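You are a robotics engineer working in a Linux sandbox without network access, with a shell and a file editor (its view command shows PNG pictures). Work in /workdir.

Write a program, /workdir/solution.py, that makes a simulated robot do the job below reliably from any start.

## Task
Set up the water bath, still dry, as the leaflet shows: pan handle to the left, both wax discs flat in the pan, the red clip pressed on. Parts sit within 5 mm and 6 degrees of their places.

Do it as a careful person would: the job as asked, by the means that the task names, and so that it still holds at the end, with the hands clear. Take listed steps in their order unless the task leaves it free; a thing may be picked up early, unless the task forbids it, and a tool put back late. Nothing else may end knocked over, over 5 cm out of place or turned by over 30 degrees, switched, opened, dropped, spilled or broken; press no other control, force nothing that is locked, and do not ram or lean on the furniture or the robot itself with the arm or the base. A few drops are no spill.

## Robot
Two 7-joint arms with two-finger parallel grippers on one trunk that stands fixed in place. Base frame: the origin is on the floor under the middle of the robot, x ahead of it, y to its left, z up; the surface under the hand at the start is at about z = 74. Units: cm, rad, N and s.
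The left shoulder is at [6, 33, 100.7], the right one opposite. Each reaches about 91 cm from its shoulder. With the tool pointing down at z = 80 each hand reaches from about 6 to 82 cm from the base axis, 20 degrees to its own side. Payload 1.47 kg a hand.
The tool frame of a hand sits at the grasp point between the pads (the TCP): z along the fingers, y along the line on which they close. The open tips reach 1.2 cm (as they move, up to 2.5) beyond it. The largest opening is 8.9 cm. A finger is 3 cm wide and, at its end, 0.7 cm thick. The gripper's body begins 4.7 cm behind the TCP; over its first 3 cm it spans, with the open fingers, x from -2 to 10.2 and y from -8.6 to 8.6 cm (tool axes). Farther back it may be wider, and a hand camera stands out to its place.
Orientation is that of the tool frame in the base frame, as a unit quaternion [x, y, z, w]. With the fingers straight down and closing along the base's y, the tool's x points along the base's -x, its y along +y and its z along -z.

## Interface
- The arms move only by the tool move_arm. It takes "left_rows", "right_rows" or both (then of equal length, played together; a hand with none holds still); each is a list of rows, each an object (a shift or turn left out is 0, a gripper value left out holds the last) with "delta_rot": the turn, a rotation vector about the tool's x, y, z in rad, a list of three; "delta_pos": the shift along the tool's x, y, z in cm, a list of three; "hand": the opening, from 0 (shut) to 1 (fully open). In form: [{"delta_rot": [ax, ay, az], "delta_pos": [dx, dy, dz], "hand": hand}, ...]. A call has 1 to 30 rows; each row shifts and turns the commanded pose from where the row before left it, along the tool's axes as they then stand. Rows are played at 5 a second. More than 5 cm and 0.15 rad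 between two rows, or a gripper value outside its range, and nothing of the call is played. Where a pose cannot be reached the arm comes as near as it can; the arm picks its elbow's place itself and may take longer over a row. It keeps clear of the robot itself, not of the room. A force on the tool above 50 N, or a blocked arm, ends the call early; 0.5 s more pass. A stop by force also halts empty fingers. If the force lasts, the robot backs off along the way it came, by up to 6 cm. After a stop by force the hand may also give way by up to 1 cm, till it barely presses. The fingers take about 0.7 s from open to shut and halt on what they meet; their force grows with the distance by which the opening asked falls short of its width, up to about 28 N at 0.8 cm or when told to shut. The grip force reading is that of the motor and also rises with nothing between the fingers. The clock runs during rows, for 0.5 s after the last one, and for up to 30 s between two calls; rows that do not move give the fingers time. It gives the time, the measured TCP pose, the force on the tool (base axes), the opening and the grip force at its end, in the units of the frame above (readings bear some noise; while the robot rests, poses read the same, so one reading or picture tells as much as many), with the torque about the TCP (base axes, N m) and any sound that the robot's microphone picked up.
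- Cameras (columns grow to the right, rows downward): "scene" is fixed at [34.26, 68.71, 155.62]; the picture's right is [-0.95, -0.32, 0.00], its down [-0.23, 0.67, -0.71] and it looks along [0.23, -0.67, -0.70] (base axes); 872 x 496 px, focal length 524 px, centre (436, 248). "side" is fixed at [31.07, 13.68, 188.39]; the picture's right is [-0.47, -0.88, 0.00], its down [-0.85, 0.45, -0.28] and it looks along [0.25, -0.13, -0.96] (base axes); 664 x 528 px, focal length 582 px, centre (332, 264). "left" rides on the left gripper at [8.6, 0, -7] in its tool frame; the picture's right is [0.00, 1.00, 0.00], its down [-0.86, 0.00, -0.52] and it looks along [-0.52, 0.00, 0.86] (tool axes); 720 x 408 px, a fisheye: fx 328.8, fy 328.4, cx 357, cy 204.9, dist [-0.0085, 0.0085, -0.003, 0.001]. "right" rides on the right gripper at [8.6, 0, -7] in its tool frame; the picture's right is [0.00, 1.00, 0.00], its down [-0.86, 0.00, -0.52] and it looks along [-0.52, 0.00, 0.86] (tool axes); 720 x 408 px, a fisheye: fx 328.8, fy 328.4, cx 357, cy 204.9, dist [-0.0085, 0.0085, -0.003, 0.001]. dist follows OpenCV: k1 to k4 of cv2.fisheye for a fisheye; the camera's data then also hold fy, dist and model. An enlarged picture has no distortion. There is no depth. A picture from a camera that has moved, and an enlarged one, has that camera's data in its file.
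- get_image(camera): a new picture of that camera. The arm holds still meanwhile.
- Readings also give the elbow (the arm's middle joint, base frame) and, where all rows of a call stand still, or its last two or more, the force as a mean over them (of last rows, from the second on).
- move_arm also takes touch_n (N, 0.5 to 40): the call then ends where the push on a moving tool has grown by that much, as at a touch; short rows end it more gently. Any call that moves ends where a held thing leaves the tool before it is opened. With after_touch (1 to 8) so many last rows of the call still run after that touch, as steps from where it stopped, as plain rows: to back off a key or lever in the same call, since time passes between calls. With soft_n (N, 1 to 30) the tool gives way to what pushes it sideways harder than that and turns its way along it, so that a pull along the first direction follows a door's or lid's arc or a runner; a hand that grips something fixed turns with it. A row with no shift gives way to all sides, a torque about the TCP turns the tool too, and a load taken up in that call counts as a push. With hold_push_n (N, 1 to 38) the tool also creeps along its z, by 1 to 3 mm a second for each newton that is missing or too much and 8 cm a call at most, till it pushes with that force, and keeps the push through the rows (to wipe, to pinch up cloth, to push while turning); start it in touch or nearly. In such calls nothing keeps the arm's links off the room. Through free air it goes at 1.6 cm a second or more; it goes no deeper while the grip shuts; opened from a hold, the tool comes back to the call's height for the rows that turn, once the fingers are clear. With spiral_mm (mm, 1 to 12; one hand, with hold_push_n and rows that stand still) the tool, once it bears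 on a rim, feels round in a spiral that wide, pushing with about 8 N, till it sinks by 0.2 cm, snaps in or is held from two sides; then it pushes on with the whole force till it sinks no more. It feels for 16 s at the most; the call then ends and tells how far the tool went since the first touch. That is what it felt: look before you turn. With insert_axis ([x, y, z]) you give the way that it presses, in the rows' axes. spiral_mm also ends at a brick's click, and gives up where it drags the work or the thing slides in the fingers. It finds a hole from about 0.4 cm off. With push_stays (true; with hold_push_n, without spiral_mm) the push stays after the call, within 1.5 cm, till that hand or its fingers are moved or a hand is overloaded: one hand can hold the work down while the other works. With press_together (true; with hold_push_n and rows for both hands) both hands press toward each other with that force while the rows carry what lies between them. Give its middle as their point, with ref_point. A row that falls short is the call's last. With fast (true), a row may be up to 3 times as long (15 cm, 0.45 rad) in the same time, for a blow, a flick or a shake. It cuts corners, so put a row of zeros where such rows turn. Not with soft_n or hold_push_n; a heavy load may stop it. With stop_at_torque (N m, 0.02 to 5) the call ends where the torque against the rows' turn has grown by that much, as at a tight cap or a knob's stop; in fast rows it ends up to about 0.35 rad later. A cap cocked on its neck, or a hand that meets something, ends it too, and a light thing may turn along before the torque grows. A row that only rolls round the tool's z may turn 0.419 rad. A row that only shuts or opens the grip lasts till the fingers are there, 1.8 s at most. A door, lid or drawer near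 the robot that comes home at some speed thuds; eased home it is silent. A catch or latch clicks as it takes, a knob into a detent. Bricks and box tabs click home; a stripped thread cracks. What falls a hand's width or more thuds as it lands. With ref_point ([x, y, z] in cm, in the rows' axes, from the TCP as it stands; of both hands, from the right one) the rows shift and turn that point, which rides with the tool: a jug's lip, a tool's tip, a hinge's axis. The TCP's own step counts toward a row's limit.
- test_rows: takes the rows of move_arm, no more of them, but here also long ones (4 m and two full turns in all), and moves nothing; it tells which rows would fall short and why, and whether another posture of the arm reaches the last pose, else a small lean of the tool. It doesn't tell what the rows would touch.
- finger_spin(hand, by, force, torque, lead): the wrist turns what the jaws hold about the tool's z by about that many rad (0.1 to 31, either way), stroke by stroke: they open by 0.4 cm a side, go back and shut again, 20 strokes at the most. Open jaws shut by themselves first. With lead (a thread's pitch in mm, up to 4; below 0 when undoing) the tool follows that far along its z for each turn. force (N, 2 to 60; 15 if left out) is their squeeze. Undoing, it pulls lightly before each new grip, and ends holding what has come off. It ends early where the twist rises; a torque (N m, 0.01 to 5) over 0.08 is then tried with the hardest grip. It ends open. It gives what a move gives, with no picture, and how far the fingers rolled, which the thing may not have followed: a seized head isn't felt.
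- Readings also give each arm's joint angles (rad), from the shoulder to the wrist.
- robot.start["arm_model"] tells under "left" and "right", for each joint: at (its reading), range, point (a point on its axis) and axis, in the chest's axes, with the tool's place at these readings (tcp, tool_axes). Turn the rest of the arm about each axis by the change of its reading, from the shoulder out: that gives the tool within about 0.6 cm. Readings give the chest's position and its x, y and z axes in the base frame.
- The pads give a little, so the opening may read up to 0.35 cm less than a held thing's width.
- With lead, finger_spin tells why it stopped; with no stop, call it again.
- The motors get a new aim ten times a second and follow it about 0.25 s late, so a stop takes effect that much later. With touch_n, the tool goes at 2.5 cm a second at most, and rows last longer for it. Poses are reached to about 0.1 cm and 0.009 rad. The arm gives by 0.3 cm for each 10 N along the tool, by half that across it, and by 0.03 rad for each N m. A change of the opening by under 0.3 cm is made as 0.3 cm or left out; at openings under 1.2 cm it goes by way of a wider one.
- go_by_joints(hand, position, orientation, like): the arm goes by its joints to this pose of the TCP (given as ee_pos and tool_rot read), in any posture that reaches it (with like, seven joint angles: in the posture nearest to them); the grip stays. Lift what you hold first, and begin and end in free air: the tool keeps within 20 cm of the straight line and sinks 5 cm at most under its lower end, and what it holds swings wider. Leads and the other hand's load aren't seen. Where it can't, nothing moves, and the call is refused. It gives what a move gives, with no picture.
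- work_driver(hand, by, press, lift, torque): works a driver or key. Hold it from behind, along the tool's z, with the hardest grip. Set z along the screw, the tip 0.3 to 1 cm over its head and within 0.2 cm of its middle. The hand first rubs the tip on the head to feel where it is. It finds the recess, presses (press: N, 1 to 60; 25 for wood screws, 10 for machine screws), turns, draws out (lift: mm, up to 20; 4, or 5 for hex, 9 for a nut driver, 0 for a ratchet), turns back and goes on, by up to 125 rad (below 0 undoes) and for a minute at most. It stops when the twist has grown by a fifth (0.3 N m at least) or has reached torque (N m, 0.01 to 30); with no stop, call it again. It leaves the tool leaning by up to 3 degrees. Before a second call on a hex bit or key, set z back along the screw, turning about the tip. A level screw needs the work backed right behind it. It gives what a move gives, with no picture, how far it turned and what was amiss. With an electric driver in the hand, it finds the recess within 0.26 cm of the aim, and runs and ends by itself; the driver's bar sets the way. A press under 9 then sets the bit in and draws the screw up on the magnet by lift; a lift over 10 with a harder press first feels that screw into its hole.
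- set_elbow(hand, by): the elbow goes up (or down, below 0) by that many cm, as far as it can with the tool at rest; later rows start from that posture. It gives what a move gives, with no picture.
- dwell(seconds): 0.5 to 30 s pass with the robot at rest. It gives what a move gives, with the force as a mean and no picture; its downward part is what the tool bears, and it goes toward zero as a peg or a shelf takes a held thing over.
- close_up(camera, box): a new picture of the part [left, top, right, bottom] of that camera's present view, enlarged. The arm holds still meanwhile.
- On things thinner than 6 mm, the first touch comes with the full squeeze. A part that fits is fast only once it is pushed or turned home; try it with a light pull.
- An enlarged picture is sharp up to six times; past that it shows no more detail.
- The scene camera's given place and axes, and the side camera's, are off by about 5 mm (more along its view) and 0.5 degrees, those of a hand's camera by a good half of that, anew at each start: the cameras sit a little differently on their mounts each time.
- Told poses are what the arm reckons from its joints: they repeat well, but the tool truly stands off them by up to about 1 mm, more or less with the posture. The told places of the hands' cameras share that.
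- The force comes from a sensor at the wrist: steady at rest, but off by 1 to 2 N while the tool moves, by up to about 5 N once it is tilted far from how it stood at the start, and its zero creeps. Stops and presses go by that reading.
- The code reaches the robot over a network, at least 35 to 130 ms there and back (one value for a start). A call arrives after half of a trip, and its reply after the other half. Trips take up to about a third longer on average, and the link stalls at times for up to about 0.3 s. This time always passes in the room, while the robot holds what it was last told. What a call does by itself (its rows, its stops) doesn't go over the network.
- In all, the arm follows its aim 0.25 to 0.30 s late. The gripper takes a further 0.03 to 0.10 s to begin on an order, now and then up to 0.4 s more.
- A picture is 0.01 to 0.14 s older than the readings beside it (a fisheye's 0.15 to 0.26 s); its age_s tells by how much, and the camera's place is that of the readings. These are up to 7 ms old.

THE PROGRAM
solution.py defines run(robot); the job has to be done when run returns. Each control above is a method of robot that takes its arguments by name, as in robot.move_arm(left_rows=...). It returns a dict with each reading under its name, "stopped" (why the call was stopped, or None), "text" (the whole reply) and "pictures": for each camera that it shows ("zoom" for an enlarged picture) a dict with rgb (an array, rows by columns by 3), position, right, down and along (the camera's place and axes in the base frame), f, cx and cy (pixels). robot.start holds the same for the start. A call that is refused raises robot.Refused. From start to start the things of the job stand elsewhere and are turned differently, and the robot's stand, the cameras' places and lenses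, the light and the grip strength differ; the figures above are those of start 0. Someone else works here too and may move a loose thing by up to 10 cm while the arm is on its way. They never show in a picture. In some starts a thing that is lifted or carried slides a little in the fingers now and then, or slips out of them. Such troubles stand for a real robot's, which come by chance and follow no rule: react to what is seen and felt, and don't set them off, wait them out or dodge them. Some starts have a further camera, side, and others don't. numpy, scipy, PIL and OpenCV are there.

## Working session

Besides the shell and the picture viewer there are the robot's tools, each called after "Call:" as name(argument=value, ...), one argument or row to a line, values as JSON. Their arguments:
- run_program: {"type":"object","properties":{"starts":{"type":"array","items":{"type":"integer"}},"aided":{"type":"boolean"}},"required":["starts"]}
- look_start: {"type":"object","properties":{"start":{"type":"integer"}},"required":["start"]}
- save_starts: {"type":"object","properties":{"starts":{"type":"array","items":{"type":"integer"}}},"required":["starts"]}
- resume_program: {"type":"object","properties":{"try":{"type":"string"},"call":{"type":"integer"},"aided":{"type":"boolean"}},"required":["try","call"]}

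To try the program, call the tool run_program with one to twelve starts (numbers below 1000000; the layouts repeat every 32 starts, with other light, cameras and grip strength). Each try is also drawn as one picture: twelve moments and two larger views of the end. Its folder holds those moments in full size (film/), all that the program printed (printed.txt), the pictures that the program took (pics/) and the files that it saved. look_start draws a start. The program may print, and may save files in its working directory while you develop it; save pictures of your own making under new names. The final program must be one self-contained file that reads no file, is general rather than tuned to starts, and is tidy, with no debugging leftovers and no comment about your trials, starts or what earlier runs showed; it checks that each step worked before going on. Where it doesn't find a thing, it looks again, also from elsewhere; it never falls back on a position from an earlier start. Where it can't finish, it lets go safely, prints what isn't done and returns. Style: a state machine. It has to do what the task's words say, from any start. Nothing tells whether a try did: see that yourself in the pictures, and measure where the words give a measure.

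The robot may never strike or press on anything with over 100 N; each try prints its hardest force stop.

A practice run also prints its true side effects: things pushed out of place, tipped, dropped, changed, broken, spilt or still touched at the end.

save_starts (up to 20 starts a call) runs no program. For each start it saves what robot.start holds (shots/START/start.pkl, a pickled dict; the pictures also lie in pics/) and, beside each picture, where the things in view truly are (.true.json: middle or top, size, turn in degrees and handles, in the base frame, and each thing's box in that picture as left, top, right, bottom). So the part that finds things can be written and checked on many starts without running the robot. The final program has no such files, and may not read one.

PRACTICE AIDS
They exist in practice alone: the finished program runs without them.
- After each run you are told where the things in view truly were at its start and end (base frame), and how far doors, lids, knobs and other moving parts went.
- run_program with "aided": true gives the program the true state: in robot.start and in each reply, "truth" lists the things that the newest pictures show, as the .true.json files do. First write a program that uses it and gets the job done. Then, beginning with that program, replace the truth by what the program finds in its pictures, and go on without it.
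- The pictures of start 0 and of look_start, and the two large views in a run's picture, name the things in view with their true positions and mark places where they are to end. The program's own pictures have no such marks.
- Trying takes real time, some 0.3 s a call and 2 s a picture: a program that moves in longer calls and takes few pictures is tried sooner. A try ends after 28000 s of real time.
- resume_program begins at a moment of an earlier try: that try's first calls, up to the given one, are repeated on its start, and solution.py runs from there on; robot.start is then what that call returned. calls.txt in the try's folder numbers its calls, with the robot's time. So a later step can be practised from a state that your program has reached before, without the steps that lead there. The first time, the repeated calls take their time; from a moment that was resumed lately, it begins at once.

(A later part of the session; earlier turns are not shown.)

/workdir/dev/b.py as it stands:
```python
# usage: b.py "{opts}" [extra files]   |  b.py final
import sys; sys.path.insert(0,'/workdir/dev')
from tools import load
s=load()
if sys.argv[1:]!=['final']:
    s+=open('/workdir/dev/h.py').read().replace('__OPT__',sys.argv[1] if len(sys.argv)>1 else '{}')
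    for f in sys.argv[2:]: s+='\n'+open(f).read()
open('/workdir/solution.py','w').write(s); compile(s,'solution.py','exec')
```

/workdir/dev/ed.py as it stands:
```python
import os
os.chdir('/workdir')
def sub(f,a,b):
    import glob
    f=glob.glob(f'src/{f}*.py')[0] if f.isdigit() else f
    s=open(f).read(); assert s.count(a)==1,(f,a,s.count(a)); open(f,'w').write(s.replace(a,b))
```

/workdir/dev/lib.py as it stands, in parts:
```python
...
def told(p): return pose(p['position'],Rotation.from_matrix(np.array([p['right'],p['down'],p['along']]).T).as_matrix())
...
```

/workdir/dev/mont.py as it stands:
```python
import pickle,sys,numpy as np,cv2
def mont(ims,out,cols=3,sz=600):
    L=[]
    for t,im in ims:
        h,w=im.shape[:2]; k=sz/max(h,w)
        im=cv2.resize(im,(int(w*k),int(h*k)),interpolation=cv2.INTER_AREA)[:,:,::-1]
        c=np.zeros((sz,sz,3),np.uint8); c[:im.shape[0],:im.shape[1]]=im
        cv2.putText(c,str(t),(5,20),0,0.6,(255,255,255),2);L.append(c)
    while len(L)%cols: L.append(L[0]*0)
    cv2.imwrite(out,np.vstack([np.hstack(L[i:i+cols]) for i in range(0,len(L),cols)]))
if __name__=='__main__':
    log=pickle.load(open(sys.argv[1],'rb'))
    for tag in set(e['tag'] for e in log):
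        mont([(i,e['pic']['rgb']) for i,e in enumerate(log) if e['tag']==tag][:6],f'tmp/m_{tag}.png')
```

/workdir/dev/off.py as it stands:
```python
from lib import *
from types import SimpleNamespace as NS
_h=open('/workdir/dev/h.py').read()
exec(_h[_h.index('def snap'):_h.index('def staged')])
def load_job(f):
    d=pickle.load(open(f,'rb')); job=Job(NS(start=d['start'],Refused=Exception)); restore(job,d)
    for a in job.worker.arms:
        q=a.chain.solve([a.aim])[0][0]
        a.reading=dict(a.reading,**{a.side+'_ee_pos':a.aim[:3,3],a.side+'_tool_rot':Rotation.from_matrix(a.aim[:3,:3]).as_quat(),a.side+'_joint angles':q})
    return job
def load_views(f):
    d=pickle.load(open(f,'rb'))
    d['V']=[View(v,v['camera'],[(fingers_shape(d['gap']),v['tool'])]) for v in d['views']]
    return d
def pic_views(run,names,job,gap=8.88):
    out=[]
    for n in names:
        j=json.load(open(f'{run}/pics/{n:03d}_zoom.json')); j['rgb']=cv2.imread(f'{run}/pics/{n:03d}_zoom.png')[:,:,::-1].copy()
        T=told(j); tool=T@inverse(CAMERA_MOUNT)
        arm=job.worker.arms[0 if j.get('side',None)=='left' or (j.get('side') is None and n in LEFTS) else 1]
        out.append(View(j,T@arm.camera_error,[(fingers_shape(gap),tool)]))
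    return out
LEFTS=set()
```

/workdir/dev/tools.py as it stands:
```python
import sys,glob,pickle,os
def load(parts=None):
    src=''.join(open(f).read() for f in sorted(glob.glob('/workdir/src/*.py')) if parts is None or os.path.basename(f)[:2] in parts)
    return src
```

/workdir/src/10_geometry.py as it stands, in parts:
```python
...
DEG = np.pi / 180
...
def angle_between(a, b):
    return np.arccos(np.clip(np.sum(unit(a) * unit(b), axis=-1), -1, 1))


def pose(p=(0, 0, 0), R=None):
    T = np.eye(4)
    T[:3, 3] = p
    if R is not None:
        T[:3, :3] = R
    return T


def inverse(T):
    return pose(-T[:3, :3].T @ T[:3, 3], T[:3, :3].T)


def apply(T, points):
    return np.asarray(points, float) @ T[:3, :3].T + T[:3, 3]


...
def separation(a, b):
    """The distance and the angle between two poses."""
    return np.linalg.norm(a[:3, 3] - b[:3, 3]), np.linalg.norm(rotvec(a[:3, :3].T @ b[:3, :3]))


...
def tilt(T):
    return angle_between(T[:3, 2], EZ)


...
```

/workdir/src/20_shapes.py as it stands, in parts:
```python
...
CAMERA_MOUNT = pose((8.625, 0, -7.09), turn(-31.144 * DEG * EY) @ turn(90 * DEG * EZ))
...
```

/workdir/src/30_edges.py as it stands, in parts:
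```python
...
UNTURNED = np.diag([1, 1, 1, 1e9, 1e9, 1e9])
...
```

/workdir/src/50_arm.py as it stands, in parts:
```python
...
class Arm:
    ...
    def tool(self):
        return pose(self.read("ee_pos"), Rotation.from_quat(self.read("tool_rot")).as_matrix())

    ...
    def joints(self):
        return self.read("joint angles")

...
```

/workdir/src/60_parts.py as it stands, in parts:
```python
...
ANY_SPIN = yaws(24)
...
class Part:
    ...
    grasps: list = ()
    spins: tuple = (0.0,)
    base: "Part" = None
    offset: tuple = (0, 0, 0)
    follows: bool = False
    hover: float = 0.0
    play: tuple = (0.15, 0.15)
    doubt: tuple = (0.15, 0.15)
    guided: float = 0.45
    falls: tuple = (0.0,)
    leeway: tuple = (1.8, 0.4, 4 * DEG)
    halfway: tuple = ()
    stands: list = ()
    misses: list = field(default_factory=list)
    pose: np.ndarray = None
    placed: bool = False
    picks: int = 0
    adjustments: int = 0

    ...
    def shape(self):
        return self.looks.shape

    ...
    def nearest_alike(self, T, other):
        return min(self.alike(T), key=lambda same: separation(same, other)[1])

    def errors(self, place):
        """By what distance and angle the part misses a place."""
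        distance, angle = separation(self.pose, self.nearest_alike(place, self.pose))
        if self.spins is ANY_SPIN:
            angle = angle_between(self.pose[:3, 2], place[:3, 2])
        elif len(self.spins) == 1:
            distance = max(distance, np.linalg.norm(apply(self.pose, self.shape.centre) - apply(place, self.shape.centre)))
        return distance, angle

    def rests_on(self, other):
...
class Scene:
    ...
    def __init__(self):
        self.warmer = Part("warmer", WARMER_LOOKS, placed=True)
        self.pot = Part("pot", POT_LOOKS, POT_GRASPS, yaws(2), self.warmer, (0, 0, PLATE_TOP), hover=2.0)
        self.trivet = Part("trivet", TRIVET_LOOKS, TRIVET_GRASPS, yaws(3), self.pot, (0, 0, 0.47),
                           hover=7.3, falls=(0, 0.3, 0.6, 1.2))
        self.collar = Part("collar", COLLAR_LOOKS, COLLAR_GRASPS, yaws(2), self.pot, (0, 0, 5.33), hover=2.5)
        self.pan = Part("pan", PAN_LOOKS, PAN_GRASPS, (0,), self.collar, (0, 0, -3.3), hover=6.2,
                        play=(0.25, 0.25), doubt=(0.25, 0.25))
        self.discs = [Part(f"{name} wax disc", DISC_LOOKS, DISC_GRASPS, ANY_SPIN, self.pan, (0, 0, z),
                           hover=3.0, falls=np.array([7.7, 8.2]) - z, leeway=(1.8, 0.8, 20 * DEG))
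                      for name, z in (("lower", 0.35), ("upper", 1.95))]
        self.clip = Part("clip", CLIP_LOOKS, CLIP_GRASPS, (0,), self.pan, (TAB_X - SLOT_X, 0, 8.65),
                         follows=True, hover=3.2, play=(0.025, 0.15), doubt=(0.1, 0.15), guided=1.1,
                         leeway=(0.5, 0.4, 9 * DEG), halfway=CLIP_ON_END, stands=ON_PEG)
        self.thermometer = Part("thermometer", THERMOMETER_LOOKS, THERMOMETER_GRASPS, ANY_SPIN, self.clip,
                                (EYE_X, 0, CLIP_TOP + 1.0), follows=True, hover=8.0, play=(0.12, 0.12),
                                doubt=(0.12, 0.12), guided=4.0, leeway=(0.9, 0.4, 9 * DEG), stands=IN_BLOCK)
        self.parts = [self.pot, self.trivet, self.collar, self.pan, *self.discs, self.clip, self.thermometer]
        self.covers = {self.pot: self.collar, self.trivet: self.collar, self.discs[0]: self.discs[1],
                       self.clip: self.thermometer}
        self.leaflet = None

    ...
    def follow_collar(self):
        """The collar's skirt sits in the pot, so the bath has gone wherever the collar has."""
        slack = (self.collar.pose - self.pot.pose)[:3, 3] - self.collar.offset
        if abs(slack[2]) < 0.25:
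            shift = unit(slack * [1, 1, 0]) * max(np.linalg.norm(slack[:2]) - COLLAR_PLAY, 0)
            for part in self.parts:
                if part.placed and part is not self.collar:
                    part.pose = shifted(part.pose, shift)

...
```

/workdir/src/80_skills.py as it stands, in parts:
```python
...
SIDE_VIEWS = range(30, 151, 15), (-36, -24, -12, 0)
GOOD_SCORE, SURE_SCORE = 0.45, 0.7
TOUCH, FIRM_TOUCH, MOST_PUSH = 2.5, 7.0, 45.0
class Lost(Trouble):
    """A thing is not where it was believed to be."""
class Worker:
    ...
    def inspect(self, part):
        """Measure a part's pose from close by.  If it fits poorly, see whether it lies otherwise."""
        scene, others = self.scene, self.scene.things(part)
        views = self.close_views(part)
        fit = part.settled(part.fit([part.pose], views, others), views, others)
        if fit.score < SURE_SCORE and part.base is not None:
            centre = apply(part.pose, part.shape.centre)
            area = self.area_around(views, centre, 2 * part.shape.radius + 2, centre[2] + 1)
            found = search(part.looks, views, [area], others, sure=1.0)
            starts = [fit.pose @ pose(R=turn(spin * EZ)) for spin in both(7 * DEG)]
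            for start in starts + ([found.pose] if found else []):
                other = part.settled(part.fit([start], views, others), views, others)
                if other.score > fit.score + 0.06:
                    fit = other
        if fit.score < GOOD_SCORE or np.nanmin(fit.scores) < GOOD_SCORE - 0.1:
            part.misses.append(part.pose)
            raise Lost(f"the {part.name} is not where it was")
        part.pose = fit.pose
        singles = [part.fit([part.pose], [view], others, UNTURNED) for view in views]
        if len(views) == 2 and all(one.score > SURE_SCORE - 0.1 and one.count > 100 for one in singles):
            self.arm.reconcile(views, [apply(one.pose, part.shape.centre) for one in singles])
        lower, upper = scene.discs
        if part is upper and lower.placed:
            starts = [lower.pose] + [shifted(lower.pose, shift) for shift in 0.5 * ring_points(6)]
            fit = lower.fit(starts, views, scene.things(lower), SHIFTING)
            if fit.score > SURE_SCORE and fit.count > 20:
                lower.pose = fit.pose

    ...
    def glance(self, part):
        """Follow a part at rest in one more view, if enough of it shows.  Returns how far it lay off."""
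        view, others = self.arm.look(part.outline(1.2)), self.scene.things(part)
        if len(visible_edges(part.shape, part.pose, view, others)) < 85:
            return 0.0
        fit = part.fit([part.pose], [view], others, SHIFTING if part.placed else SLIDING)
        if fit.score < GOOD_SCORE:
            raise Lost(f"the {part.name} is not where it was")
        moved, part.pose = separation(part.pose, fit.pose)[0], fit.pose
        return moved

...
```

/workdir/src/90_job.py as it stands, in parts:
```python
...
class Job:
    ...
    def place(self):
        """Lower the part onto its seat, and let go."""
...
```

```bash
cd /workdir && python3 - <<'E'
import sys; sys.path.insert(0,'dev')
from ed import sub
sub('60','''        """By what distance and angle the part misses a place."""
        distance, angle = separation(self.pose, self.nearest_alike(place, self.pose))
        if self.spins is ANY_SPIN:
            angle = angle_between(self.pose[:3, 2], place[:3, 2])
        elif len(self.spins) == 1:
            distance = max(distance, np.linalg.norm(apply(self.pose, self.shape.centre) - apply(place, self.shape.centre)))
        return distance, angle
''','''        """By what level distance and by what angle the part misses a place."""
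        points = [np.zeros(3)] + [self.shape.centre] * (len(self.spins) == 1)
        distance = np.linalg.norm((apply(self.pose, points) - apply(place, points))[:, :2], axis=1).max()
        if self.spins is ANY_SPIN:
            return distance, angle_between(self.pose[:3, 2], place[:3, 2])
        return distance, separation(self.pose, self.nearest_alike(place, self.pose))[1]
''')
sub('60',"guided: float = 0.45","guided: float = 1.0")
sub('60',"leeway: tuple = (1.8, 0.4, 4 * DEG)","leeway: tuple = (1.8, 0.6, 4 * DEG)")
sub('60',"leeway=(0.5, 0.4, 9 * DEG)","leeway=(0.5, 0.6, 9 * DEG)")
sub('60',"leeway=(0.9, 0.4, 9 * DEG)","leeway=(0.9, 0.6, 9 * DEG)")
sub('60',"self.pot, (0, 0, 5.33), hover=2.5)","self.pot, (0, 0, 5.33),\n                           hover=2.5, guided=0.55)")
sub('60',"        if abs(slack[2]) < 0.25:","        if abs(slack[2]) < 0.6 and tilt(self.collar.pose) < 2 * DEG:")
sub('80',"GOOD_SCORE, SURE_SCORE = 0.45, 0.7","POOR_SCORE, GOOD_SCORE, FINE_SCORE, SURE_SCORE = 0.35, 0.45, 0.6, 0.7")
sub('80',"""        if fit.score < GOOD_SCORE or np.nanmin(fit.scores) < GOOD_SCORE - 0.1:
""","""        singles = [part.fit([fit.pose], [view], others, UNTURNED) for view in views]
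        if fit.score < GOOD_SCORE or any(score < POOR_SCORE and one.score < FINE_SCORE
                                         for score, one in zip(fit.scores, singles)):
""")
sub('80',"""        singles = [part.fit([part.pose], [view], others, UNTURNED) for view in views]
        if len(views) == 2 and all(one.score > SURE_SCORE - 0.1 and""","""        if len(views) == 2 and all(one.score > FINE_SCORE and""")
sub('80',"""        if fit.score < GOOD_SCORE:
            raise Lost(f"the {part.name} is not where it was")
        moved, part.pose = separation(part.pose, fit.pose)[0], fit.pose
""","""        if fit.score < FINE_SCORE:
            freer = part.fit([part.pose], [view], others, UNTURNED)
            if freer.score > FINE_SCORE and abs(freer.pose[2, 3] - part.pose[2, 3]) < 0.6:
                fit = freer
        if fit.score < GOOD_SCORE:
            raise Lost(f"the {part.name} is not where it was")
        moved, part.pose = np.linalg.norm((fit.pose - part.pose)[:2, 3]), fit.pose
""")
E
grep -n "guided\|leeway" src/*.py; python3 dev/cal6.py 056_start141 | tail -22
```

```text
src/60_parts.py:106:    the camera may misjudge by `doubt`, and can no longer miss from `guided` above its seat.  It is
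src/60_parts.py:107:    let go at one of the heights `falls`, and is in its seat within a `leeway` of distance, height
src/60_parts.py:120:    guided: float = 1.0
src/60_parts.py:122:    leeway: tuple = (1.8, 0.6, 4 * DEG)
src/60_parts.py:197:                           hover=2.5, guided=0.55)
src/60_parts.py:201:                           hover=3.0, falls=np.array([7.7, 8.2]) - z, leeway=(1.8, 0.8, 20 * DEG))
src/60_parts.py:204:                         follows=True, hover=3.2, play=(0.025, 0.15), doubt=(0.1, 0.15), guided=1.1,
src/60_parts.py:205:                         leeway=(0.5, 0.6, 9 * DEG), halfway=CLIP_ON_END, stands=ON_PEG)
src/60_parts.py:208:                                doubt=(0.12, 0.12), guided=4.0, leeway=(0.9, 0.6, 9 * DEG), stands=IN_BLOCK)
src/60_parts.py:294:        most_distance, most_height, most_tilt = ASKEW if carries else part.leeway
src/80_skills.py:289:            if stopped and goal[2, 3] + part.guided < arm.tool[2, 3] < rim - 0.12:
src/80_skills.py:294:            if not stopped or miss[2] < part.guided:
165 l trivet was 0.86 0.85 z 75.34 now [0.86 0.84] z 75.34 delta [ 0.01 -0.03 -0.01]
196 l trivet was 0.79 0.73 z 81.55 now [0.79 0.73] z 81.55 delta [ 0.01 -0.04 -0.01]
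206 r collar was 0.77 0.66 z 75.37 now [0.76 0.65] z 75.36 delta [-0.02 -0.01 -0.03]
236 r collar was 0.61 0.65 z 86.53 now [0.59 0.66] z 86.53 delta [-0.03 -0.02 -0.03]
242 r pan was 0.72 0.66 z 75.42 now [0.73 0.67] z 75.42 delta [-0.02 -0.05 -0.03]
276 r pan was 0.48 0.6  z 83.49 now [0.47 0.6 ] z 83.50 delta [-0.07  0.   -0.04]
286 l lower  was 0.74 0.72 z 75.40 now [0.74 0.71] z 75.40 delta [ 0.05 -0.05 -0.02]
315 r lower  was 0.57 0.95 z 83.59 now [0.57 0.96] z 83.59 delta [-0.07  0.01 -0.04]
323 l upper  was 0.77 0.78 z 75.38 now [0.76 0.77] z 75.38 delta [ 0.1  -0.07 -0.02]
349 l upper  was 0.87 0.88 z 85.13 now [0.87 0.88] z 85.13 delta [ 0.1  -0.06 -0.02]
365 r upper  was 0.58 0.95 z 85.20 now [0.58 0.95] z 85.20 delta [-0.07  0.01 -0.04]
378 r clip was 0.81 0.65 z 75.37 now [0.81 0.71] z 75.35 delta [-0.08 -0.01 -0.05]
421 r clip was 0.67 0.73 z 92.16 now [0.67 0.73] z 92.16 delta [-0.08 -0.01 -0.05]
447 r collar was 0.4 0.8 z 86.53 now [0.32 0.84] z 86.50 delta [-0.09 -0.02 -0.06]
502 l clip was 0.9  0.86 z 91.77 now [0.9  0.86] z 91.78 delta [ 0.1  -0.07 -0.02]
509 r thermo was 0.79 0.69 z 77.35 now [0.8  0.72] z 77.35 delta [-0.09 -0.02 -0.06]
516 r collar was 0.47 0.77 z 86.50 now [0.47 0.78] z 86.50 delta [-0.1  -0.02 -0.06]
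522 r thermo was 0.77 0.82 z 77.36 now [0.76 0.82] z 77.35 delta [-0.09 -0.02 -0.06]
566 r thermo was 0.63 0.89 z 95.27 now [0.65 0.89] z 95.27 delta [-0.09 -0.02 -0.06]
573 r collar was 0.39 0.82 z 86.50 now [0.36 0.83] z 86.49 delta [-0.1  -0.03 -0.06]
631 l thermo was 0.88 0.78 z 94.99 now [0.88 0.77] z 94.99 delta [ 0.06 -0.06 -0.02]
639 l collar was 0.79 0.82 z 86.40 now [0.8  0.84] z 86.40 delta [ 0.05 -0.04 -0.03]
```

```bash
cd /workdir && python3 - <<'E'
import sys; sys.path.insert(0,'dev')
from lib import *
import pickle,glob
D=pickle.load(open('/workdir/tmp/cal2.pkl','rb'))
R='runs/056_start141'
J={int(l.split()[0]):l.split() for l in open(R+'/joints.txt') if l[0]!=' '}
calls=[int(l.split()[0]) for l in open(R+'/calls.txt') if 'close_up' in l]
pics=sorted(glob.glob(R+'/pics/*_zoom.json'),key=lambda s:int(s.split('/')[-1].split('_')[0]))
for e in D['056_start141']:
    if e['arm']!='right': continue
    ks=[i for i,c in enumerate(calls) if c<=e['n']][-2:]
    print(e['n'],e['name'][:6],'disc',(e['s'][1][0]-e['s'][0][0]).round(2))
    for i,s in zip(ks,e['s']):
        last=J[max(k for k in J if k<calls[i])]; j=json.load(open(pics[i])); tool=told(j)@inverse(CAMERA_MOUNT)
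        print('    z',round(e['z']+s[0][2],2),'sc',round(s[1],2),'q',np.array(last[9:16],float).round(1),'crept',(tool[:3,3]-np.array(last[2:5],float)).round(2),'age',j['age_s'])
E
```

```text
36 warmer disc [0.01 0.01 0.12]
    z 75.25 sc 0.86 q [ 0.3  0.6  0.3  1.3 -0.4  1.   0.7] crept [ 0.02 -0.05 -0.  ] age 0.194
    z 75.37 sc 0.8 q [ 0.1  0.8  0.8  1.  -0.6  1.5 -1.8] crept [-0.04 -0.08 -0.09] age 0.2
69 thermo disc [-0.07  0.01  0.14]
    z 77.17 sc 0.73 q [ 0.1  0.5  0.1  1.7  0.1  0.6 -0.4] crept [-0.   -0.06  0.03] age 0.184
    z 77.31 sc 0.73 q [ 0.5  0.7 -0.4  1.3  0.3  1.2  2.1] crept [-0.02 -0.05 -0.01] age 0.203
104 thermo disc [-0.07 -0.04  0.06]
    z 77.22 sc 0.76 q [ 0.2  0.6  0.1  1.7  0.1  0.6 -0.3] crept [-0.01 -0.07 -0.07] age 0.204
    z 77.28 sc 0.73 q [ 0.5  0.8 -0.4  1.2  0.3  1.2  2.2] crept [ 0.02 -0.07 -0.02] age 0.19
206 collar disc [-0.04 -0.05  0.01]
    z 75.33 sc 0.93 q [-0.1  0.5  0.2  1.6 -0.1  0.7  0.1] crept [ 0.01 -0.04 -0.03] age 0.203
    z 75.34 sc 0.87 q [-0.3  0.8  0.5  1.2 -0.4  1.3 -1.9] crept [-0.03 -0.02 -0.08] age 0.179
236 collar disc [-0.04  0.11  0.06]
    z 86.43 sc 0.85 q [ 0.2  0.6  0.3  1.2  0.   1.1 -0.6] crept [ 0.01 -0.   -0.04] age 0.182
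    z 86.48 sc 0.85 q [-0.4  0.7  0.7  1.4  0.6  1.1 -1.7] crept [-0.01  0.06  0.06] age 0.191
242 pan disc [-0.07 -0.04 -0.  ]
    z 75.38 sc 0.8 q [-0.2  0.1  0.3  1.9 -0.   1.2 -1.5] crept [ 0.03 -0.01 -0.07] age 0.19
    z 75.38 sc 0.78 q [-0.2  0.3  0.1  1.6 -0.   1.2 -0.1] crept [-0.02 -0.04  0.01] age 0.179
276 pan disc [ 0.14 -0.11  0.2 ]
    z 83.24 sc 0.64 q [-0.3  0.6  0.6  1.4  0.6  1.1 -1.6] crept [-0.03  0.03  0.05] age 0.183
    z 83.44 sc 0.62 q [ 1.2  0.6 -0.5  1.3 -0.7  1.2  1.7] crept [ 0.07 -0.12  0.  ] age 0.205
315 lower  disc [0.01 0.2  0.14]
    z 83.41 sc 0.91 q [ 0.1  0.6  0.4  1.3 -0.1  1.1 -0.6] crept [-0.   -0.02 -0.07] age 0.188
    z 83.55 sc 0.96 q [-0.2  0.4  0.7  1.8  0.3  0.6 -1. ] crept [ 0.04 -0.01 -0.08] age 0.177
365 upper  disc [0.04 0.17 0.02]
    z 85.1 sc 0.91 q [ 0.2  0.6  0.3  1.2  0.   1.1 -0.6] crept [-0.03 -0.05 -0.  ] age 0.181
    z 85.12 sc 0.98 q [-0.1  0.3  0.5  1.8  0.4  0.6 -1. ] crept [ 0.05  0.03 -0.03] age 0.18
378 clip disc [ 0.09  0.07 -0.03]
    z 75.43 sc 0.87 q [ 0.5  0.5 -0.3  1.6  0.2  1.1  1.7] crept [ 0.01 -0.13  0.14] age 0.196
    z 75.39 sc 0.86 q [ 0.1  0.4  0.2  1.8  0.2  0.7 -0.9] crept [ 0.03 -0.01 -0.01] age 0.19
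421 clip disc [0.08 0.02 0.1 ]
    z 91.98 sc 0.76 q [ 0.7  0.6 -0.2  1.2 -0.2  1.2  1.1] crept [ 0.01 -0.08  0.03] age 0.174
    z 92.09 sc 0.74 q [ 1.1  0.4 -0.4  1.7 -0.9  0.9  1.8] crept [ 0.04 -0.03  0.02] age 0.196
447 collar disc [-0.08  0.13  0.06]
    z 86.43 sc 0.82 q [ 0.3  0.6  0.2  1.2  0.1  1.2 -0.7] crept [ 0.   -0.02  0.01] age 0.188
    z 86.49 sc 0.82 q [-0.3  0.6  0.5  1.4  0.7  1.1 -1.8] crept [-0.    0.02  0.07] age 0.18
509 thermo disc [ 0.01 -0.02  0.09]
    z 77.29 sc 0.81 q [ 0.1  0.5  0.1  1.6 -0.1  1.  -0.3] crept [-0.06 -0.09 -0.04] age 0.189
    z 77.38 sc 0.73 q [ 0.3  0.5 -0.2  1.7  0.1  1.   1.1] crept [-0.03 -0.05 -0.  ] age 0.196
516 collar disc [-0.07  0.11  0.05]
    z 86.43 sc 0.84 q [ 0.2  0.6  0.2  1.1  0.1  1.2 -0.6] crept [-0.02 -0.01  0.03] age 0.197
    z 86.48 sc 0.87 q [-0.4  0.6  0.6  1.4  0.7  1.1 -1.7] crept [-0.03 -0.05  0.04] age 0.184
522 thermo disc [-0.03  0.03  0.06]
    z 77.24 sc 0.77 q [ 0.1  0.4  0.1  1.7 -0.1  1.  -1.8] crept [-0.01  0.03  0.04] age 0.182
    z 77.3 sc 0.82 q [ 0.3  0.5 -0.2  1.6  0.1  1.  -0.4] crept [-0.06 -0.12 -0.03] age 0.201
566 thermo disc [0.07 0.03 0.17]
    z 95.09 sc 0.86 q [ 0.6  0.5 -0.2  1.3 -0.1  1.1  0.5] crept [ 0.   -0.04 -0.02] age 0.201
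    z 95.26 sc 0.91 q [ 1.2  0.4 -0.5  1.7 -0.9  0.9  1.8] crept [ 0.08 -0.08  0.  ] age 0.182
573 collar disc [-0.07  0.13  0.06]
    z 86.43 sc 0.82 q [ 0.3  0.6  0.1  1.2  0.1  1.1 -0.7] crept [ 0.06 -0.08  0.01] age 0.175
    z 86.49 sc 0.86 q [-0.2  0.6  0.4  1.4  0.8  1.2 -1.8] crept [-0.02  0.02  0.05] age 0.2
```

```bash
cd /workdir && cat dev/simdrop.py | cut -c1-220; (timeout 560 python3 dev/simdrop.py clip 0 16 > tmp/sd_clip.txt 2>&1 &) ; timeout 560 python3 dev/sim.py 0 24 > tmp/sim.txt 2>&1; tail -26 tmp/sim.txt | cut -c1-200; cat tmp/sd_clip.txt | cut -c1-200
```

```text
# planner-only simulation of dropped parts:  simdrop.py PART first last [rmax]
import sys; sys.path.insert(0,'/workdir/dev')
from sim import *
NAMES=dict(pot=0,trivet=1,collar=2,pan=3,lower=4,upper=5,clip=6,therm=7)
def stances(sc,p):
    if p is sc.clip: return [np.eye(3)]+CLIP_FALLS
    if p is sc.thermometer: return [turn(90*DEG*EY)]*4+[turn(np.pi*EY)]
    if p in sc.discs: return [np.eye(3)]*6+[turn(90*DEG*EY)]
    if p is sc.pan: return [np.eye(3),turn(33*DEG*-EY),turn(86*DEG*EX)@turn(20*DEG*EZ),turn(-86*DEG*EX)@turn(-20*DEG*EZ)]
    return [np.eye(3)]
def dropped(name,seed,rmax):
    job=layout(seed,1.5); sc=job.scene; rng=np.random.default_rng(seed+1000); p=sc.parts[NAMES[name]]; W=sc.warmer.pose
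    for q in sc.before(p): q.pose=sc.seat(q); q.placed=True
    job.snapped=p is sc.thermometer; job.foreseen=set(sc.parts); p.picks=1
    for q in sc.after(p):
        if q.shape.radius<5: q.pose=None
    under=sc.things(p)+sc.ground()
    while True:
        S=stances(sc,p); k=rng.integers(len(S)); R=turn(rng.uniform(0,7)*EZ)@S[k]; a=rng.uniform(0,2*np.pi); c=rng.uniform(0,rmax)*np.array([np.cos(a),np.sin(a),0])
        T=W@pose(c-R@p.shape.centre*[1,1,0]+(19-(p.shape.outline@R[2]).min())*EZ,R)
        while T[2,3]>70:
            g=clearance(p.shape,T,under,3)
            if g<0.03: break
            T=shifted(T,-g*EZ)
        foot=apply(T,p.shape.centre); foot[2]=apply(T,p.shape.outline)[:,2].min()-0.1
        if T[2,3]>72 and min(s.gap_to(apply(inverse(P),foot[None]),1) for s,P in under)<0: break
    p.pose=T; job.part=p
    return job,f'st{k} r{np.linalg.norm(c):.1f} at{c[:2].round(1)} h{foot[2]+.1-W[2,3]:.1f}'
def onedrop(arg):
    name,seed,rmax=arg; job,desc=dropped(name,seed,rmax); sc=job.scene; p=job.part; log=[]; t=time.time(); state=State.CHECK
    job.robot=NS(Refused=ZeroDivisionError)
    while state not in(State.END,State.FINISH,State.PLACE,State.ALIGN) and not p.placed:
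        try:
            new=getattr(job,state.name.lower())()
            if state is State.PLAN and new is State.PICK: log.append(f"{'' if job.to_seat else 'via'}{job.move.cost:.1f}")
            if new.name in('SHOVE','CLEAR'): log.append(new.name.lower())
            state=new
        except Trouble as e:
            log.append(f'!! {state.name} {e}'); pickle.dump(dict(snap(job),state=state.name,start=job.worker.arms[0].robot.start),open(f'tmp/drop_{name}{seed}.pkl','wb')); break
        except Exception: log.append('!! '+traceback.format_exc()[-120:].replace('\n',' ')); break
    if state is State.FINISH: log.append('!! gave up')
    return f'{name} {seed} {time.time()-t:.0f}s {desc} '+' '.join(log)
if __name__=='__main__':
    from multiprocessing import Pool
    seeds=[int(x) for x in sys.argv[2].split(',') if x] if ',' in sys.argv[2] else range(int(sys.argv[2]),int(sys.argv[3]))
    with Pool(os.cpu_count(),maxtasksperchild=1) as P:
        for l in P.imap_unordered(onedrop,[(sys.argv[1],s,float(sys.argv[4]) if len(sys.argv)>4 else 24) for s in seeds]): print(l,flush=True)
0 60s 
1 104s via upper:0.0 via therm:2.1
2 89s via therm:0.8
3 86s via therm:0.9
4 51s 
6 28s via clip:0.0
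5 49s via lower:0.2 via therm:0.5
8 27s via clip:1.6
7 42s via lower:1.1 via therm:0.6
9 43s via therm:0.5
10 46s via therm:2.0
11 45s via upper:0.1 via clip:0.7 via therm:0.5
12 40s via upper:0.4 via therm:0.5
13 28s therm:3.1
14 31s via clip:1.5 therm:3.1
16 43s via therm:0.6
15 49s via upper:1.0 via therm:0.5
17 42s via upper:0.0
18 43s via upper:0.0
19 31s via clip:1.7
20 41s via clip:3.1 via therm:0.8
22 39s via therm:2.0
clip 0 7s st2 r19.3 at[ 12.7 -14.6] h0.0 via2.2 0.0
clip 1 10s st4 r15.1 at[ 4.6 14.4] h0.0 clear shove !! SHOVE the clip cannot be grasped where it lies
clip 3 22s st4 r20.7 at[ -5.5 -20. ] h-1.3 via3.7 via1.8 0.7
clip 2 52s st6 r22.3 at[-18.3  12.8] h0.0 via1.9 via3.1 via2.0 via1.8 0.2
clip 4 40s st6 r15.4 at[  7.  -13.7] h-0.0 via3.1 via1.1 via1.8 0.3
clip 6 3s st0 r20.7 at[-20.7   1.4] h-0.0 1.1
clip 7 18s st5 r19.6 at[18.9  5.2] h-0.0 via3.8 via2.6 0.2
clip 8 3s st0 r20.3 at[-17.8   9.8] h-0.0 1.7
clip 5 41s st3 r15.3 at[-3.6 14.9] h-0.0 clear shove clear shove clear shove !! SHOVE the clip cannot be grasped where it lies
clip 10 24s st5 r23.6 at[ 20.5 -11.6] h-0.0 via3.7 via1.8 0.1
clip 9 30s st5 r6.8 at[6.4 2.1] h12.1 via1.3 via1.8 0.3
clip 12 24s st5 r20.6 at[ 1.5 20.6] h-1.3 via5.1 via2.5 0.9
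clip 11 42s st2 r2.0 at[0.5 1.9] h11.3 clear shove via2.4 via1.8 0.7
clip 14 7s st4 r23.8 at[ 19.1 -14.2] h0.0 via2.7 0.0
clip 15 9s st5 r17.3 at[16.1 -6.1] h-0.0 via2.9 0.3
clip 13 46s st1 r10.7 at[-5.  -9.5] h0.0 clear shove via2.4 via1.9 0.5
```

```bash
cd /workdir && python3 dev/b.py "{}"
```

```text
(no output)
```

Call:
run_program(
  starts=[143,144,145,146,147,148,160,161,162,163,164,165],
)

```text
start 143: the program ran to its end; ended at 1207 s after 643 calls; force stops 0; side effects: none; picture: runs/057_start143/film.png
truly, at the start (base frame, cm): enamel pot middle [72.2, 26.6, 78.3], turned 162.0 degrees; trivet middle [52.4, 21.0, 76.1], turned -156.0 degrees; steam collar middle [69.0, -40.3, 76.7], turned -93.0 degrees; melting pan middle [53.5, -36.6, 80.4], turned 83.0 degrees; wax disc middle [61.7, 7.0, 76.1], turned 122.0 degrees; wax disc middle [70.6, 7.6, 76.1], turned -96.0 degrees; dial thermometer middle [49.4, -13.7, 77.2], turned 129.0 degrees; thermometer clip middle [75.9, -17.3, 76.4], turned 134.0 degrees; wax warmer middle [62.4, -7.0, 78.2], turned -90.0 degrees; yellow work board middle [62.0, -7.0, 76.9], turned -90.0 degrees
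truly, at the end (base frame, cm): enamel pot middle [63.1, -6.8, 84.1], turned 90.0 degrees; trivet middle [63.2, -8.1, 82.3], turned -90.0 degrees; steam collar middle [63.2, -7.0, 87.8], turned -90.0 degrees; melting pan middle [63.2, -2.0, 88.2], turned -89.0 degrees; wax disc middle [63.3, -6.9, 84.3], turned -8.0 degrees; wax disc middle [63.2, -6.9, 85.9], turned -82.0 degrees; dial thermometer middle [63.3, -9.7, 91.7], turned -12.0 degrees; thermometer clip middle [63.3, -10.6, 92.8], turned -90.0 degrees
place: the clip catches on its way down
The water bath is set up.

start 144: the program ran to its end; ended at 1051 s after 543 calls; force stops 0; side effects: none; picture: runs/057_start144/film.png
truly, at the start (base frame, cm): enamel pot middle [76.4, 36.0, 78.3], turned 77.0 degrees; trivet middle [50.4, 33.1, 76.1], turned 28.0 degrees; steam collar middle [69.0, -25.5, 76.7], turned -90.0 degrees; melting pan middle [48.8, -28.0, 80.4], turned 35.0 degrees; wax disc middle [53.6, 19.8, 76.1], turned -179.0 degrees; wax disc middle [67.3, 19.0, 76.1], turned 176.0 degrees; dial thermometer middle [75.0, -9.0, 77.2], turned -162.0 degrees; thermometer clip middle [60.4, -9.6, 76.4], turned -74.0 degrees; wax warmer middle [62.4, 3.0, 78.2], turned -90.0 degrees; yellow work board middle [62.0, 3.0, 76.9], turned -90.0 degrees
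truly, at the end (base frame, cm): enamel pot middle [63.0, 3.0, 84.1], turned 90.0 degrees; trivet middle [64.2, 3.7, 82.3], turned 30.0 degrees; steam collar middle [63.0, 3.0, 87.8], turned -90.0 degrees; melting pan middle [63.1, 7.9, 88.2], turned -91.0 degrees; wax disc middle [63.1, 3.0, 84.3], turned 91.0 degrees; wax disc middle [63.1, 3.0, 85.9], turned -67.0 degrees; dial thermometer middle [62.9, 0.3, 91.7], turned -142.0 degrees; thermometer clip middle [62.8, -0.6, 92.8], turned -92.0 degrees
pick: the fingers missed the lower wax disc
The water bath is set up.

start 145: the program ran to its end; ended at 981 s after 528 calls; force stops 0; side effects: none; picture: runs/057_start145/film.png
truly, at the start (base frame, cm): enamel pot middle [70.6, 41.9, 78.3], turned 176.0 degrees; trivet middle [52.3, 42.4, 76.1], turned -69.0 degrees; steam collar middle [71.7, -23.1, 76.7], turned -178.0 degrees; melting pan middle [51.4, -36.3, 77.7], turned 55.0 degrees; wax disc middle [47.7, 19.7, 76.1], turned 22.0 degrees; wax disc middle [65.8, 23.0, 76.1], turned 172.0 degrees; dial thermometer middle [54.2, -6.8, 77.2], turned 123.0 degrees; thermometer clip middle [67.3, -3.6, 76.4], turned -93.0 degrees; wax warmer middle [62.4, 8.0, 78.2], turned -90.0 degrees; yellow work board middle [62.0, 8.0, 76.9], turned -90.0 degrees
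truly, at the end (base frame, cm): enamel pot middle [63.1, 8.0, 84.1], turned -90.0 degrees; trivet middle [64.3, 8.8, 82.3], turned 30.0 degrees; steam collar middle [63.1, 8.1, 87.8], turned 90.0 degrees; melting pan middle [63.1, 12.9, 88.2], turned -90.0 degrees; wax disc middle [63.1, 7.8, 84.3], turned 23.0 degrees; wax disc middle [63.1, 8.1, 85.9], turned 168.0 degrees; dial thermometer middle [63.2, 5.2, 91.7], turned -169.0 degrees; thermometer clip middle [63.2, 4.3, 92.8], turned -91.0 degrees
pick: the trivet is not where it was
The water bath is set up.

start 146: the program ran to its end; ended at 1008 s after 511 calls; force stops 0; side effects: none; picture: runs/057_start146/film.png
truly, at the start (base frame, cm): enamel pot middle [74.8, 29.1, 78.3], turned -157.0 degrees; trivet middle [47.2, 31.6, 76.0], turned -171.0 degrees; steam collar middle [69.0, -37.4, 76.7], turned 108.0 degrees; melting pan middle [52.5, -32.2, 80.4], turned -90.0 degrees; wax disc middle [53.2, 11.1, 76.1], turned -45.0 degrees; wax disc middle [72.9, 7.6, 76.1], turned 57.0 degrees; dial thermometer middle [74.6, -2.2, 77.2], turned 27.0 degrees; thermometer clip middle [54.6, -18.5, 76.4], turned 68.0 degrees; wax warmer middle [62.4, -7.0, 78.2], turned -90.0 degrees; yellow work board middle [62.0, -7.0, 76.9], turned -90.0 degrees
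truly, at the end (base frame, cm): enamel pot middle [63.0, -7.1, 84.1], turned 90.0 degrees; trivet middle [63.0, -8.5, 82.3], turned -90.0 degrees; steam collar middle [63.1, -7.0, 87.8], turned 90.0 degrees; melting pan middle [63.1, -2.2, 88.2], turned -89.0 degrees; wax disc middle [63.2, -7.1, 84.3], turned 151.0 degrees; wax disc middle [63.1, -7.2, 85.9], turned 52.0 degrees; dial thermometer middle [63.2, -9.9, 91.7], turned 18.0 degrees; thermometer clip middle [63.2, -10.8, 92.8], turned -89.0 degrees
pick: the trivet is not where it was
The water bath is set up.

start 147: the program ran to its end; ended at 934 s after 491 calls; force stops 0; side effects: none; picture: runs/057_start147/film.png
truly, at the start (base frame, cm): enamel pot middle [72.1, 27.2, 78.3], turned 176.0 degrees; trivet middle [55.9, 34.1, 76.1], turned -174.0 degrees; steam collar middle [75.0, -27.2, 76.7], turned 85.0 degrees; melting pan middle [59.0, -23.3, 80.4], turned -83.0 degrees; wax disc middle [54.3, 10.7, 76.1], turned -157.0 degrees; wax disc middle [68.0, 12.5, 76.1], turned -90.0 degrees; dial thermometer middle [75.4, 10.8, 77.2], turned 71.0 degrees; thermometer clip middle [74.4, -13.7, 76.4], turned 156.0 degrees; wax warmer middle [67.4, -2.0, 78.2], turned -90.0 degrees; yellow work board middle [67.0, -2.0, 76.9], turned -90.0 degrees
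truly, at the end (base frame, cm): enamel pot middle [68.0, -2.1, 84.1], turned 89.0 degrees; trivet middle [68.0, -3.5, 82.3], turned -90.0 degrees; steam collar middle [68.1, -2.0, 87.8], turned 90.0 degrees; melting pan middle [68.1, 2.8, 88.2], turned -91.0 degrees; wax disc middle [68.1, -2.1, 84.3], turned 82.0 degrees; wax disc middle [67.8, -1.9, 85.9], turned 149.0 degrees; dial thermometer middle [68.0, -5.0, 91.7], turned -19.0 degrees; thermometer clip middle [68.0, -5.8, 92.8], turned -91.0 degrees
The water bath is set up.

start 148: the program ran to its end; ended at 1022 s after 543 calls; force stops 0; side effects: none; picture: runs/057_start148/film.png
truly, at the start (base frame, cm): enamel pot middle [69.4, 48.3, 78.3], turned -139.0 degrees; trivet middle [48.6, 41.6, 76.1], turned -29.0 degrees; steam collar middle [69.0, -15.5, 76.7], turned -90.0 degrees; melting pan middle [49.5, -15.6, 80.4], turned 52.0 degrees; wax disc middle [53.5, 27.5, 76.1], turned -90.0 degrees; wax disc middle [72.9, 25.6, 76.1], turned 1.0 degrees; dial thermometer middle [74.5, 8.7, 77.2], turned 52.0 degrees; thermometer clip middle [61.3, -1.0, 76.4], turned 100.0 degrees; wax warmer middle [62.4, 13.0, 78.2], turned -90.0 degrees; yellow work board middle [62.0, 13.0, 76.9], turned -90.0 degrees
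truly, at the end (base frame, cm): enamel pot middle [63.1, 13.0, 84.1], turned -90.0 degrees; trivet middle [63.1, 11.5, 82.3], turned -90.0 degrees; steam collar middle [63.2, 12.9, 87.8], turned -90.0 degrees; melting pan middle [63.1, 17.7, 88.2], turned -90.0 degrees; wax disc middle [63.1, 12.8, 84.3], turned -134.0 degrees; wax disc middle [63.1, 13.0, 85.9], turned -45.0 degrees; dial thermometer middle [63.2, 10.0, 91.7], turned -4.0 degrees; thermometer clip middle [63.2, 9.2, 92.8], turned -90.0 degrees
place: the collar sits badly in the fingers
The water bath is set up.

start 160: the program ran to its end; ended at 917 s after 465 calls; force stops 0; side effects: none; picture: runs/057_start160/film.png
truly, at the start (base frame, cm): enamel pot middle [67.9, 28.0, 78.3], turned 167.0 degrees; trivet middle [50.5, 28.6, 76.1], turned 93.0 degrees; steam collar middle [71.1, -41.2, 76.7], turned -77.0 degrees; melting pan middle [53.5, -40.2, 80.4], turned -83.0 degrees; wax disc middle [49.2, 10.5, 76.1], turned -114.0 degrees; wax disc middle [62.2, 10.4, 76.1], turned 8.0 degrees; dial thermometer middle [54.1, -20.8, 77.2], turned 48.0 degrees; thermometer clip middle [62.6, -22.7, 76.4], turned -18.0 degrees; wax warmer middle [62.4, -7.0, 78.2], turned -90.0 degrees; yellow work board middle [62.0, -7.0, 76.9], turned -90.0 degrees
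truly, at the end (base frame, cm): enamel pot middle [63.1, -6.8, 84.1], turned 90.0 degrees; trivet middle [63.2, -8.1, 82.3], turned -90.0 degrees; steam collar middle [63.0, -6.9, 87.8], turned -90.0 degrees; melting pan middle [63.1, -2.2, 88.2], turned -89.0 degrees; wax disc middle [63.1, -7.0, 84.3], turned -157.0 degrees; wax disc middle [63.2, -7.2, 85.9], turned 122.0 degrees; dial thermometer middle [63.2, -9.8, 91.7], turned 21.0 degrees; thermometer clip middle [63.2, -10.7, 92.8], turned -89.0 degrees
The water bath is set up.

start 161: the program ran to its end; ended at 937 s after 500 calls; force stops 0; side effects: none; picture: runs/057_start161/film.png
truly, at the start (base frame, cm): enamel pot middle [73.2, 42.2, 78.3], turned 148.0 degrees; trivet middle [51.7, 42.1, 76.1], turned 29.0 degrees; steam collar middle [73.2, -27.1, 76.7], turned -65.0 degrees; melting pan middle [52.5, -17.2, 80.4], turned -90.0 degrees; wax disc middle [55.7, 24.9, 76.1], turned -4.0 degrees; wax disc middle [63.0, 22.5, 76.1], turned -90.0 degrees; dial thermometer middle [74.0, 17.9, 77.2], turned -12.0 degrees; thermometer clip middle [74.7, -9.8, 76.4], turned 177.0 degrees; wax warmer middle [62.4, 8.0, 78.2], turned -90.0 degrees; yellow work board middle [62.0, 8.0, 76.9], turned -90.0 degrees
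truly, at the end (base frame, cm): enamel pot middle [63.2, 8.0, 84.1], turned 90.0 degrees; trivet middle [64.4, 8.6, 82.3], turned 30.0 degrees; steam collar middle [63.2, 7.9, 87.8], turned -90.0 degrees; melting pan middle [63.2, 12.6, 88.2], turned -89.0 degrees; wax disc middle [63.3, 7.7, 84.3], turned -125.0 degrees; wax disc middle [63.3, 7.9, 85.9], turned 46.0 degrees; dial thermometer middle [63.4, 4.9, 91.7], turned -4.0 degrees; thermometer clip middle [63.4, 4.1, 92.8], turned -91.0 degrees
set_down: the right arm stopped in row 10 (right hand): the held thing left the tool; the commanded pose is now the measured one
The water bath is set up.

start 162: the program ran to its end; ended at 988 s after 502 calls; force stops 0; side effects: none; picture: runs/057_start162/film.png
truly, at the start (base frame, cm): enamel pot middle [73.2, 41.7, 78.3], turned 170.0 degrees; trivet middle [54.0, 41.3, 76.1], turned -140.0 degrees; steam collar middle [77.2, -25.5, 76.7], turned -150.0 degrees; melting pan middle [55.0, -22.5, 80.4], turned 7.0 degrees; wax disc middle [51.3, 9.8, 76.1], turned -71.0 degrees; wax disc middle [59.9, 22.9, 76.1], turned 3.0 degrees; dial thermometer middle [74.5, 27.0, 77.2], turned 53.0 degrees; thermometer clip middle [65.2, -5.2, 76.4], turned 17.0 degrees
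truly, at the end (base frame, cm): enamel pot middle [68.1, 8.2, 84.1], turned 90.0 degrees; trivet middle [66.9, 9.0, 82.3], turned 150.0 degrees; steam collar middle [68.1, 8.2, 87.8], turned -90.0 degrees; melting pan middle [68.2, 13.0, 88.2], turned -91.0 degrees; wax disc middle [68.1, 8.1, 84.3], turned -163.0 degrees; wax disc middle [68.0, 8.1, 85.9], turned -34.0 degrees; dial thermometer middle [68.2, 5.3, 91.7], turned -5.0 degrees; thermometer clip middle [68.1, 4.5, 92.8], turned -92.0 degrees
pick: the left arm stopped in row 6 (left hand): the held thing left the tool; the commanded pose is now the measured one
The water bath is set up.

start 163: the program ran to its end; ended at 942 s after 491 calls; force stops 0; side effects: none; picture: runs/057_start163/film.png
truly, at the start (base frame, cm): enamel pot middle [75.9, 37.0, 78.3], turned -147.0 degrees; trivet middle [50.0, 41.1, 76.1], turned 138.0 degrees; steam collar middle [69.2, -33.6, 76.7], turned -180.0 degrees; melting pan middle [49.4, -25.5, 80.4], turned 17.0 degrees; wax disc middle [52.3, 16.8, 76.1], turned -63.0 degrees; wax disc middle [72.1, 16.9, 76.1], turned -61.0 degrees; dial thermometer middle [48.8, 0.2, 77.2], turned 91.0 degrees; thermometer clip middle [54.8, -7.9, 76.4], turned 7.0 degrees; wax warmer middle [62.4, 3.0, 78.2], turned -90.0 degrees; yellow work board middle [62.0, 3.0, 76.9], turned -90.0 degrees
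truly, at the end (base frame, cm): enamel pot middle [62.8, 3.0, 84.1], turned 91.0 degrees; trivet middle [61.7, 3.7, 82.3], turned 151.0 degrees; steam collar middle [62.9, 3.1, 87.8], turned -90.0 degrees; melting pan middle [62.9, 7.9, 88.2], turned -90.0 degrees; wax disc middle [63.0, 2.9, 84.3], turned -51.0 degrees; wax disc middle [62.9, 3.0, 85.9], turned 138.0 degrees; dial thermometer middle [63.0, 0.3, 91.7], turned -26.0 degrees; thermometer clip middle [62.9, -0.6, 92.8], turned -90.0 degrees
The water bath is set up.

start 164: the program ran to its end; ended at 958 s after 509 calls; force stops 0; side effects: none; picture: runs/057_start164/film.png
truly, at the start (base frame, cm): enamel pot middle [69.5, 31.5, 78.3], turned 0.0 degrees; trivet middle [53.1, 41.1, 76.1], turned -146.0 degrees; steam collar middle [70.8, -30.4, 76.7], turned -38.0 degrees; melting pan middle [52.5, -22.1, 80.4], turned -90.0 degrees; wax disc middle [45.6, 20.1, 76.0], turned -88.0 degrees; wax disc middle [65.5, 16.7, 76.1], turned 35.0 degrees; dial thermometer middle [76.9, -1.3, 77.2], turned 168.0 degrees; thermometer clip middle [60.4, -11.2, 76.4], turned -66.0 degrees; wax warmer middle [62.4, 3.0, 78.2], turned -90.0 degrees; yellow work board middle [62.0, 3.0, 76.9], turned -90.0 degrees
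truly, at the end (base frame, cm): enamel pot middle [63.0, 3.2, 84.1], turned -90.0 degrees; trivet middle [61.8, 4.0, 82.3], turned 150.0 degrees; steam collar middle [63.1, 3.2, 87.8], turned 90.0 degrees; melting pan middle [63.2, 8.1, 88.2], turned -90.0 degrees; wax disc middle [63.1, 3.4, 85.9], turned 152.0 degrees; wax disc middle [63.1, 3.3, 84.3], turned -11.0 degrees; dial thermometer middle [63.1, 0.4, 91.7], turned -5.0 degrees; thermometer clip middle [63.1, -0.5, 92.8], turned -91.0 degrees
The water bath is set up.

start 165: the program ran to its end; ended at 891 s after 508 calls; force stops 0; side effects: none; picture: runs/057_start165/film.png
truly, at the start (base frame, cm): enamel pot middle [74.2, 39.9, 78.3], turned 16.0 degrees; trivet middle [46.6, 29.1, 76.1], turned -133.0 degrees; steam collar middle [69.0, -30.9, 76.7], turned -111.0 degrees; melting pan middle [52.5, -22.2, 80.4], turned -90.0 degrees; wax disc middle [51.3, 15.3, 76.1], turned -179.0 degrees; wax disc middle [72.2, 16.8, 76.1], turned -158.0 degrees; dial thermometer middle [63.5, 16.6, 77.2], turned 155.0 degrees; thermometer clip middle [54.8, -9.2, 76.4], turned -159.0 degrees; wax warmer middle [62.4, 3.0, 78.2], turned -90.0 degrees; yellow work board middle [62.0, 3.0, 76.9], turned -90.0 degrees
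truly, at the end (base frame, cm): enamel pot middle [62.9, 3.0, 84.1], turned 91.0 degrees; trivet middle [62.9, 1.6, 82.3], turned -90.0 degrees; steam collar middle [63.0, 2.9, 87.8], turned -89.0 degrees; melting pan middle [63.0, 7.7, 88.2], turned -90.0 degrees; wax disc middle [62.9, 2.9, 84.3], turned -43.0 degrees; wax disc middle [62.9, 2.8, 85.9], turned 143.0 degrees; dial thermometer middle [63.0, -0.1, 91.7], turned -138.0 degrees; thermometer clip middle [63.1, -0.9, 92.8], turned -90.0 degrees
pick: the thermometer is not where it was
The water bath is set up.
```

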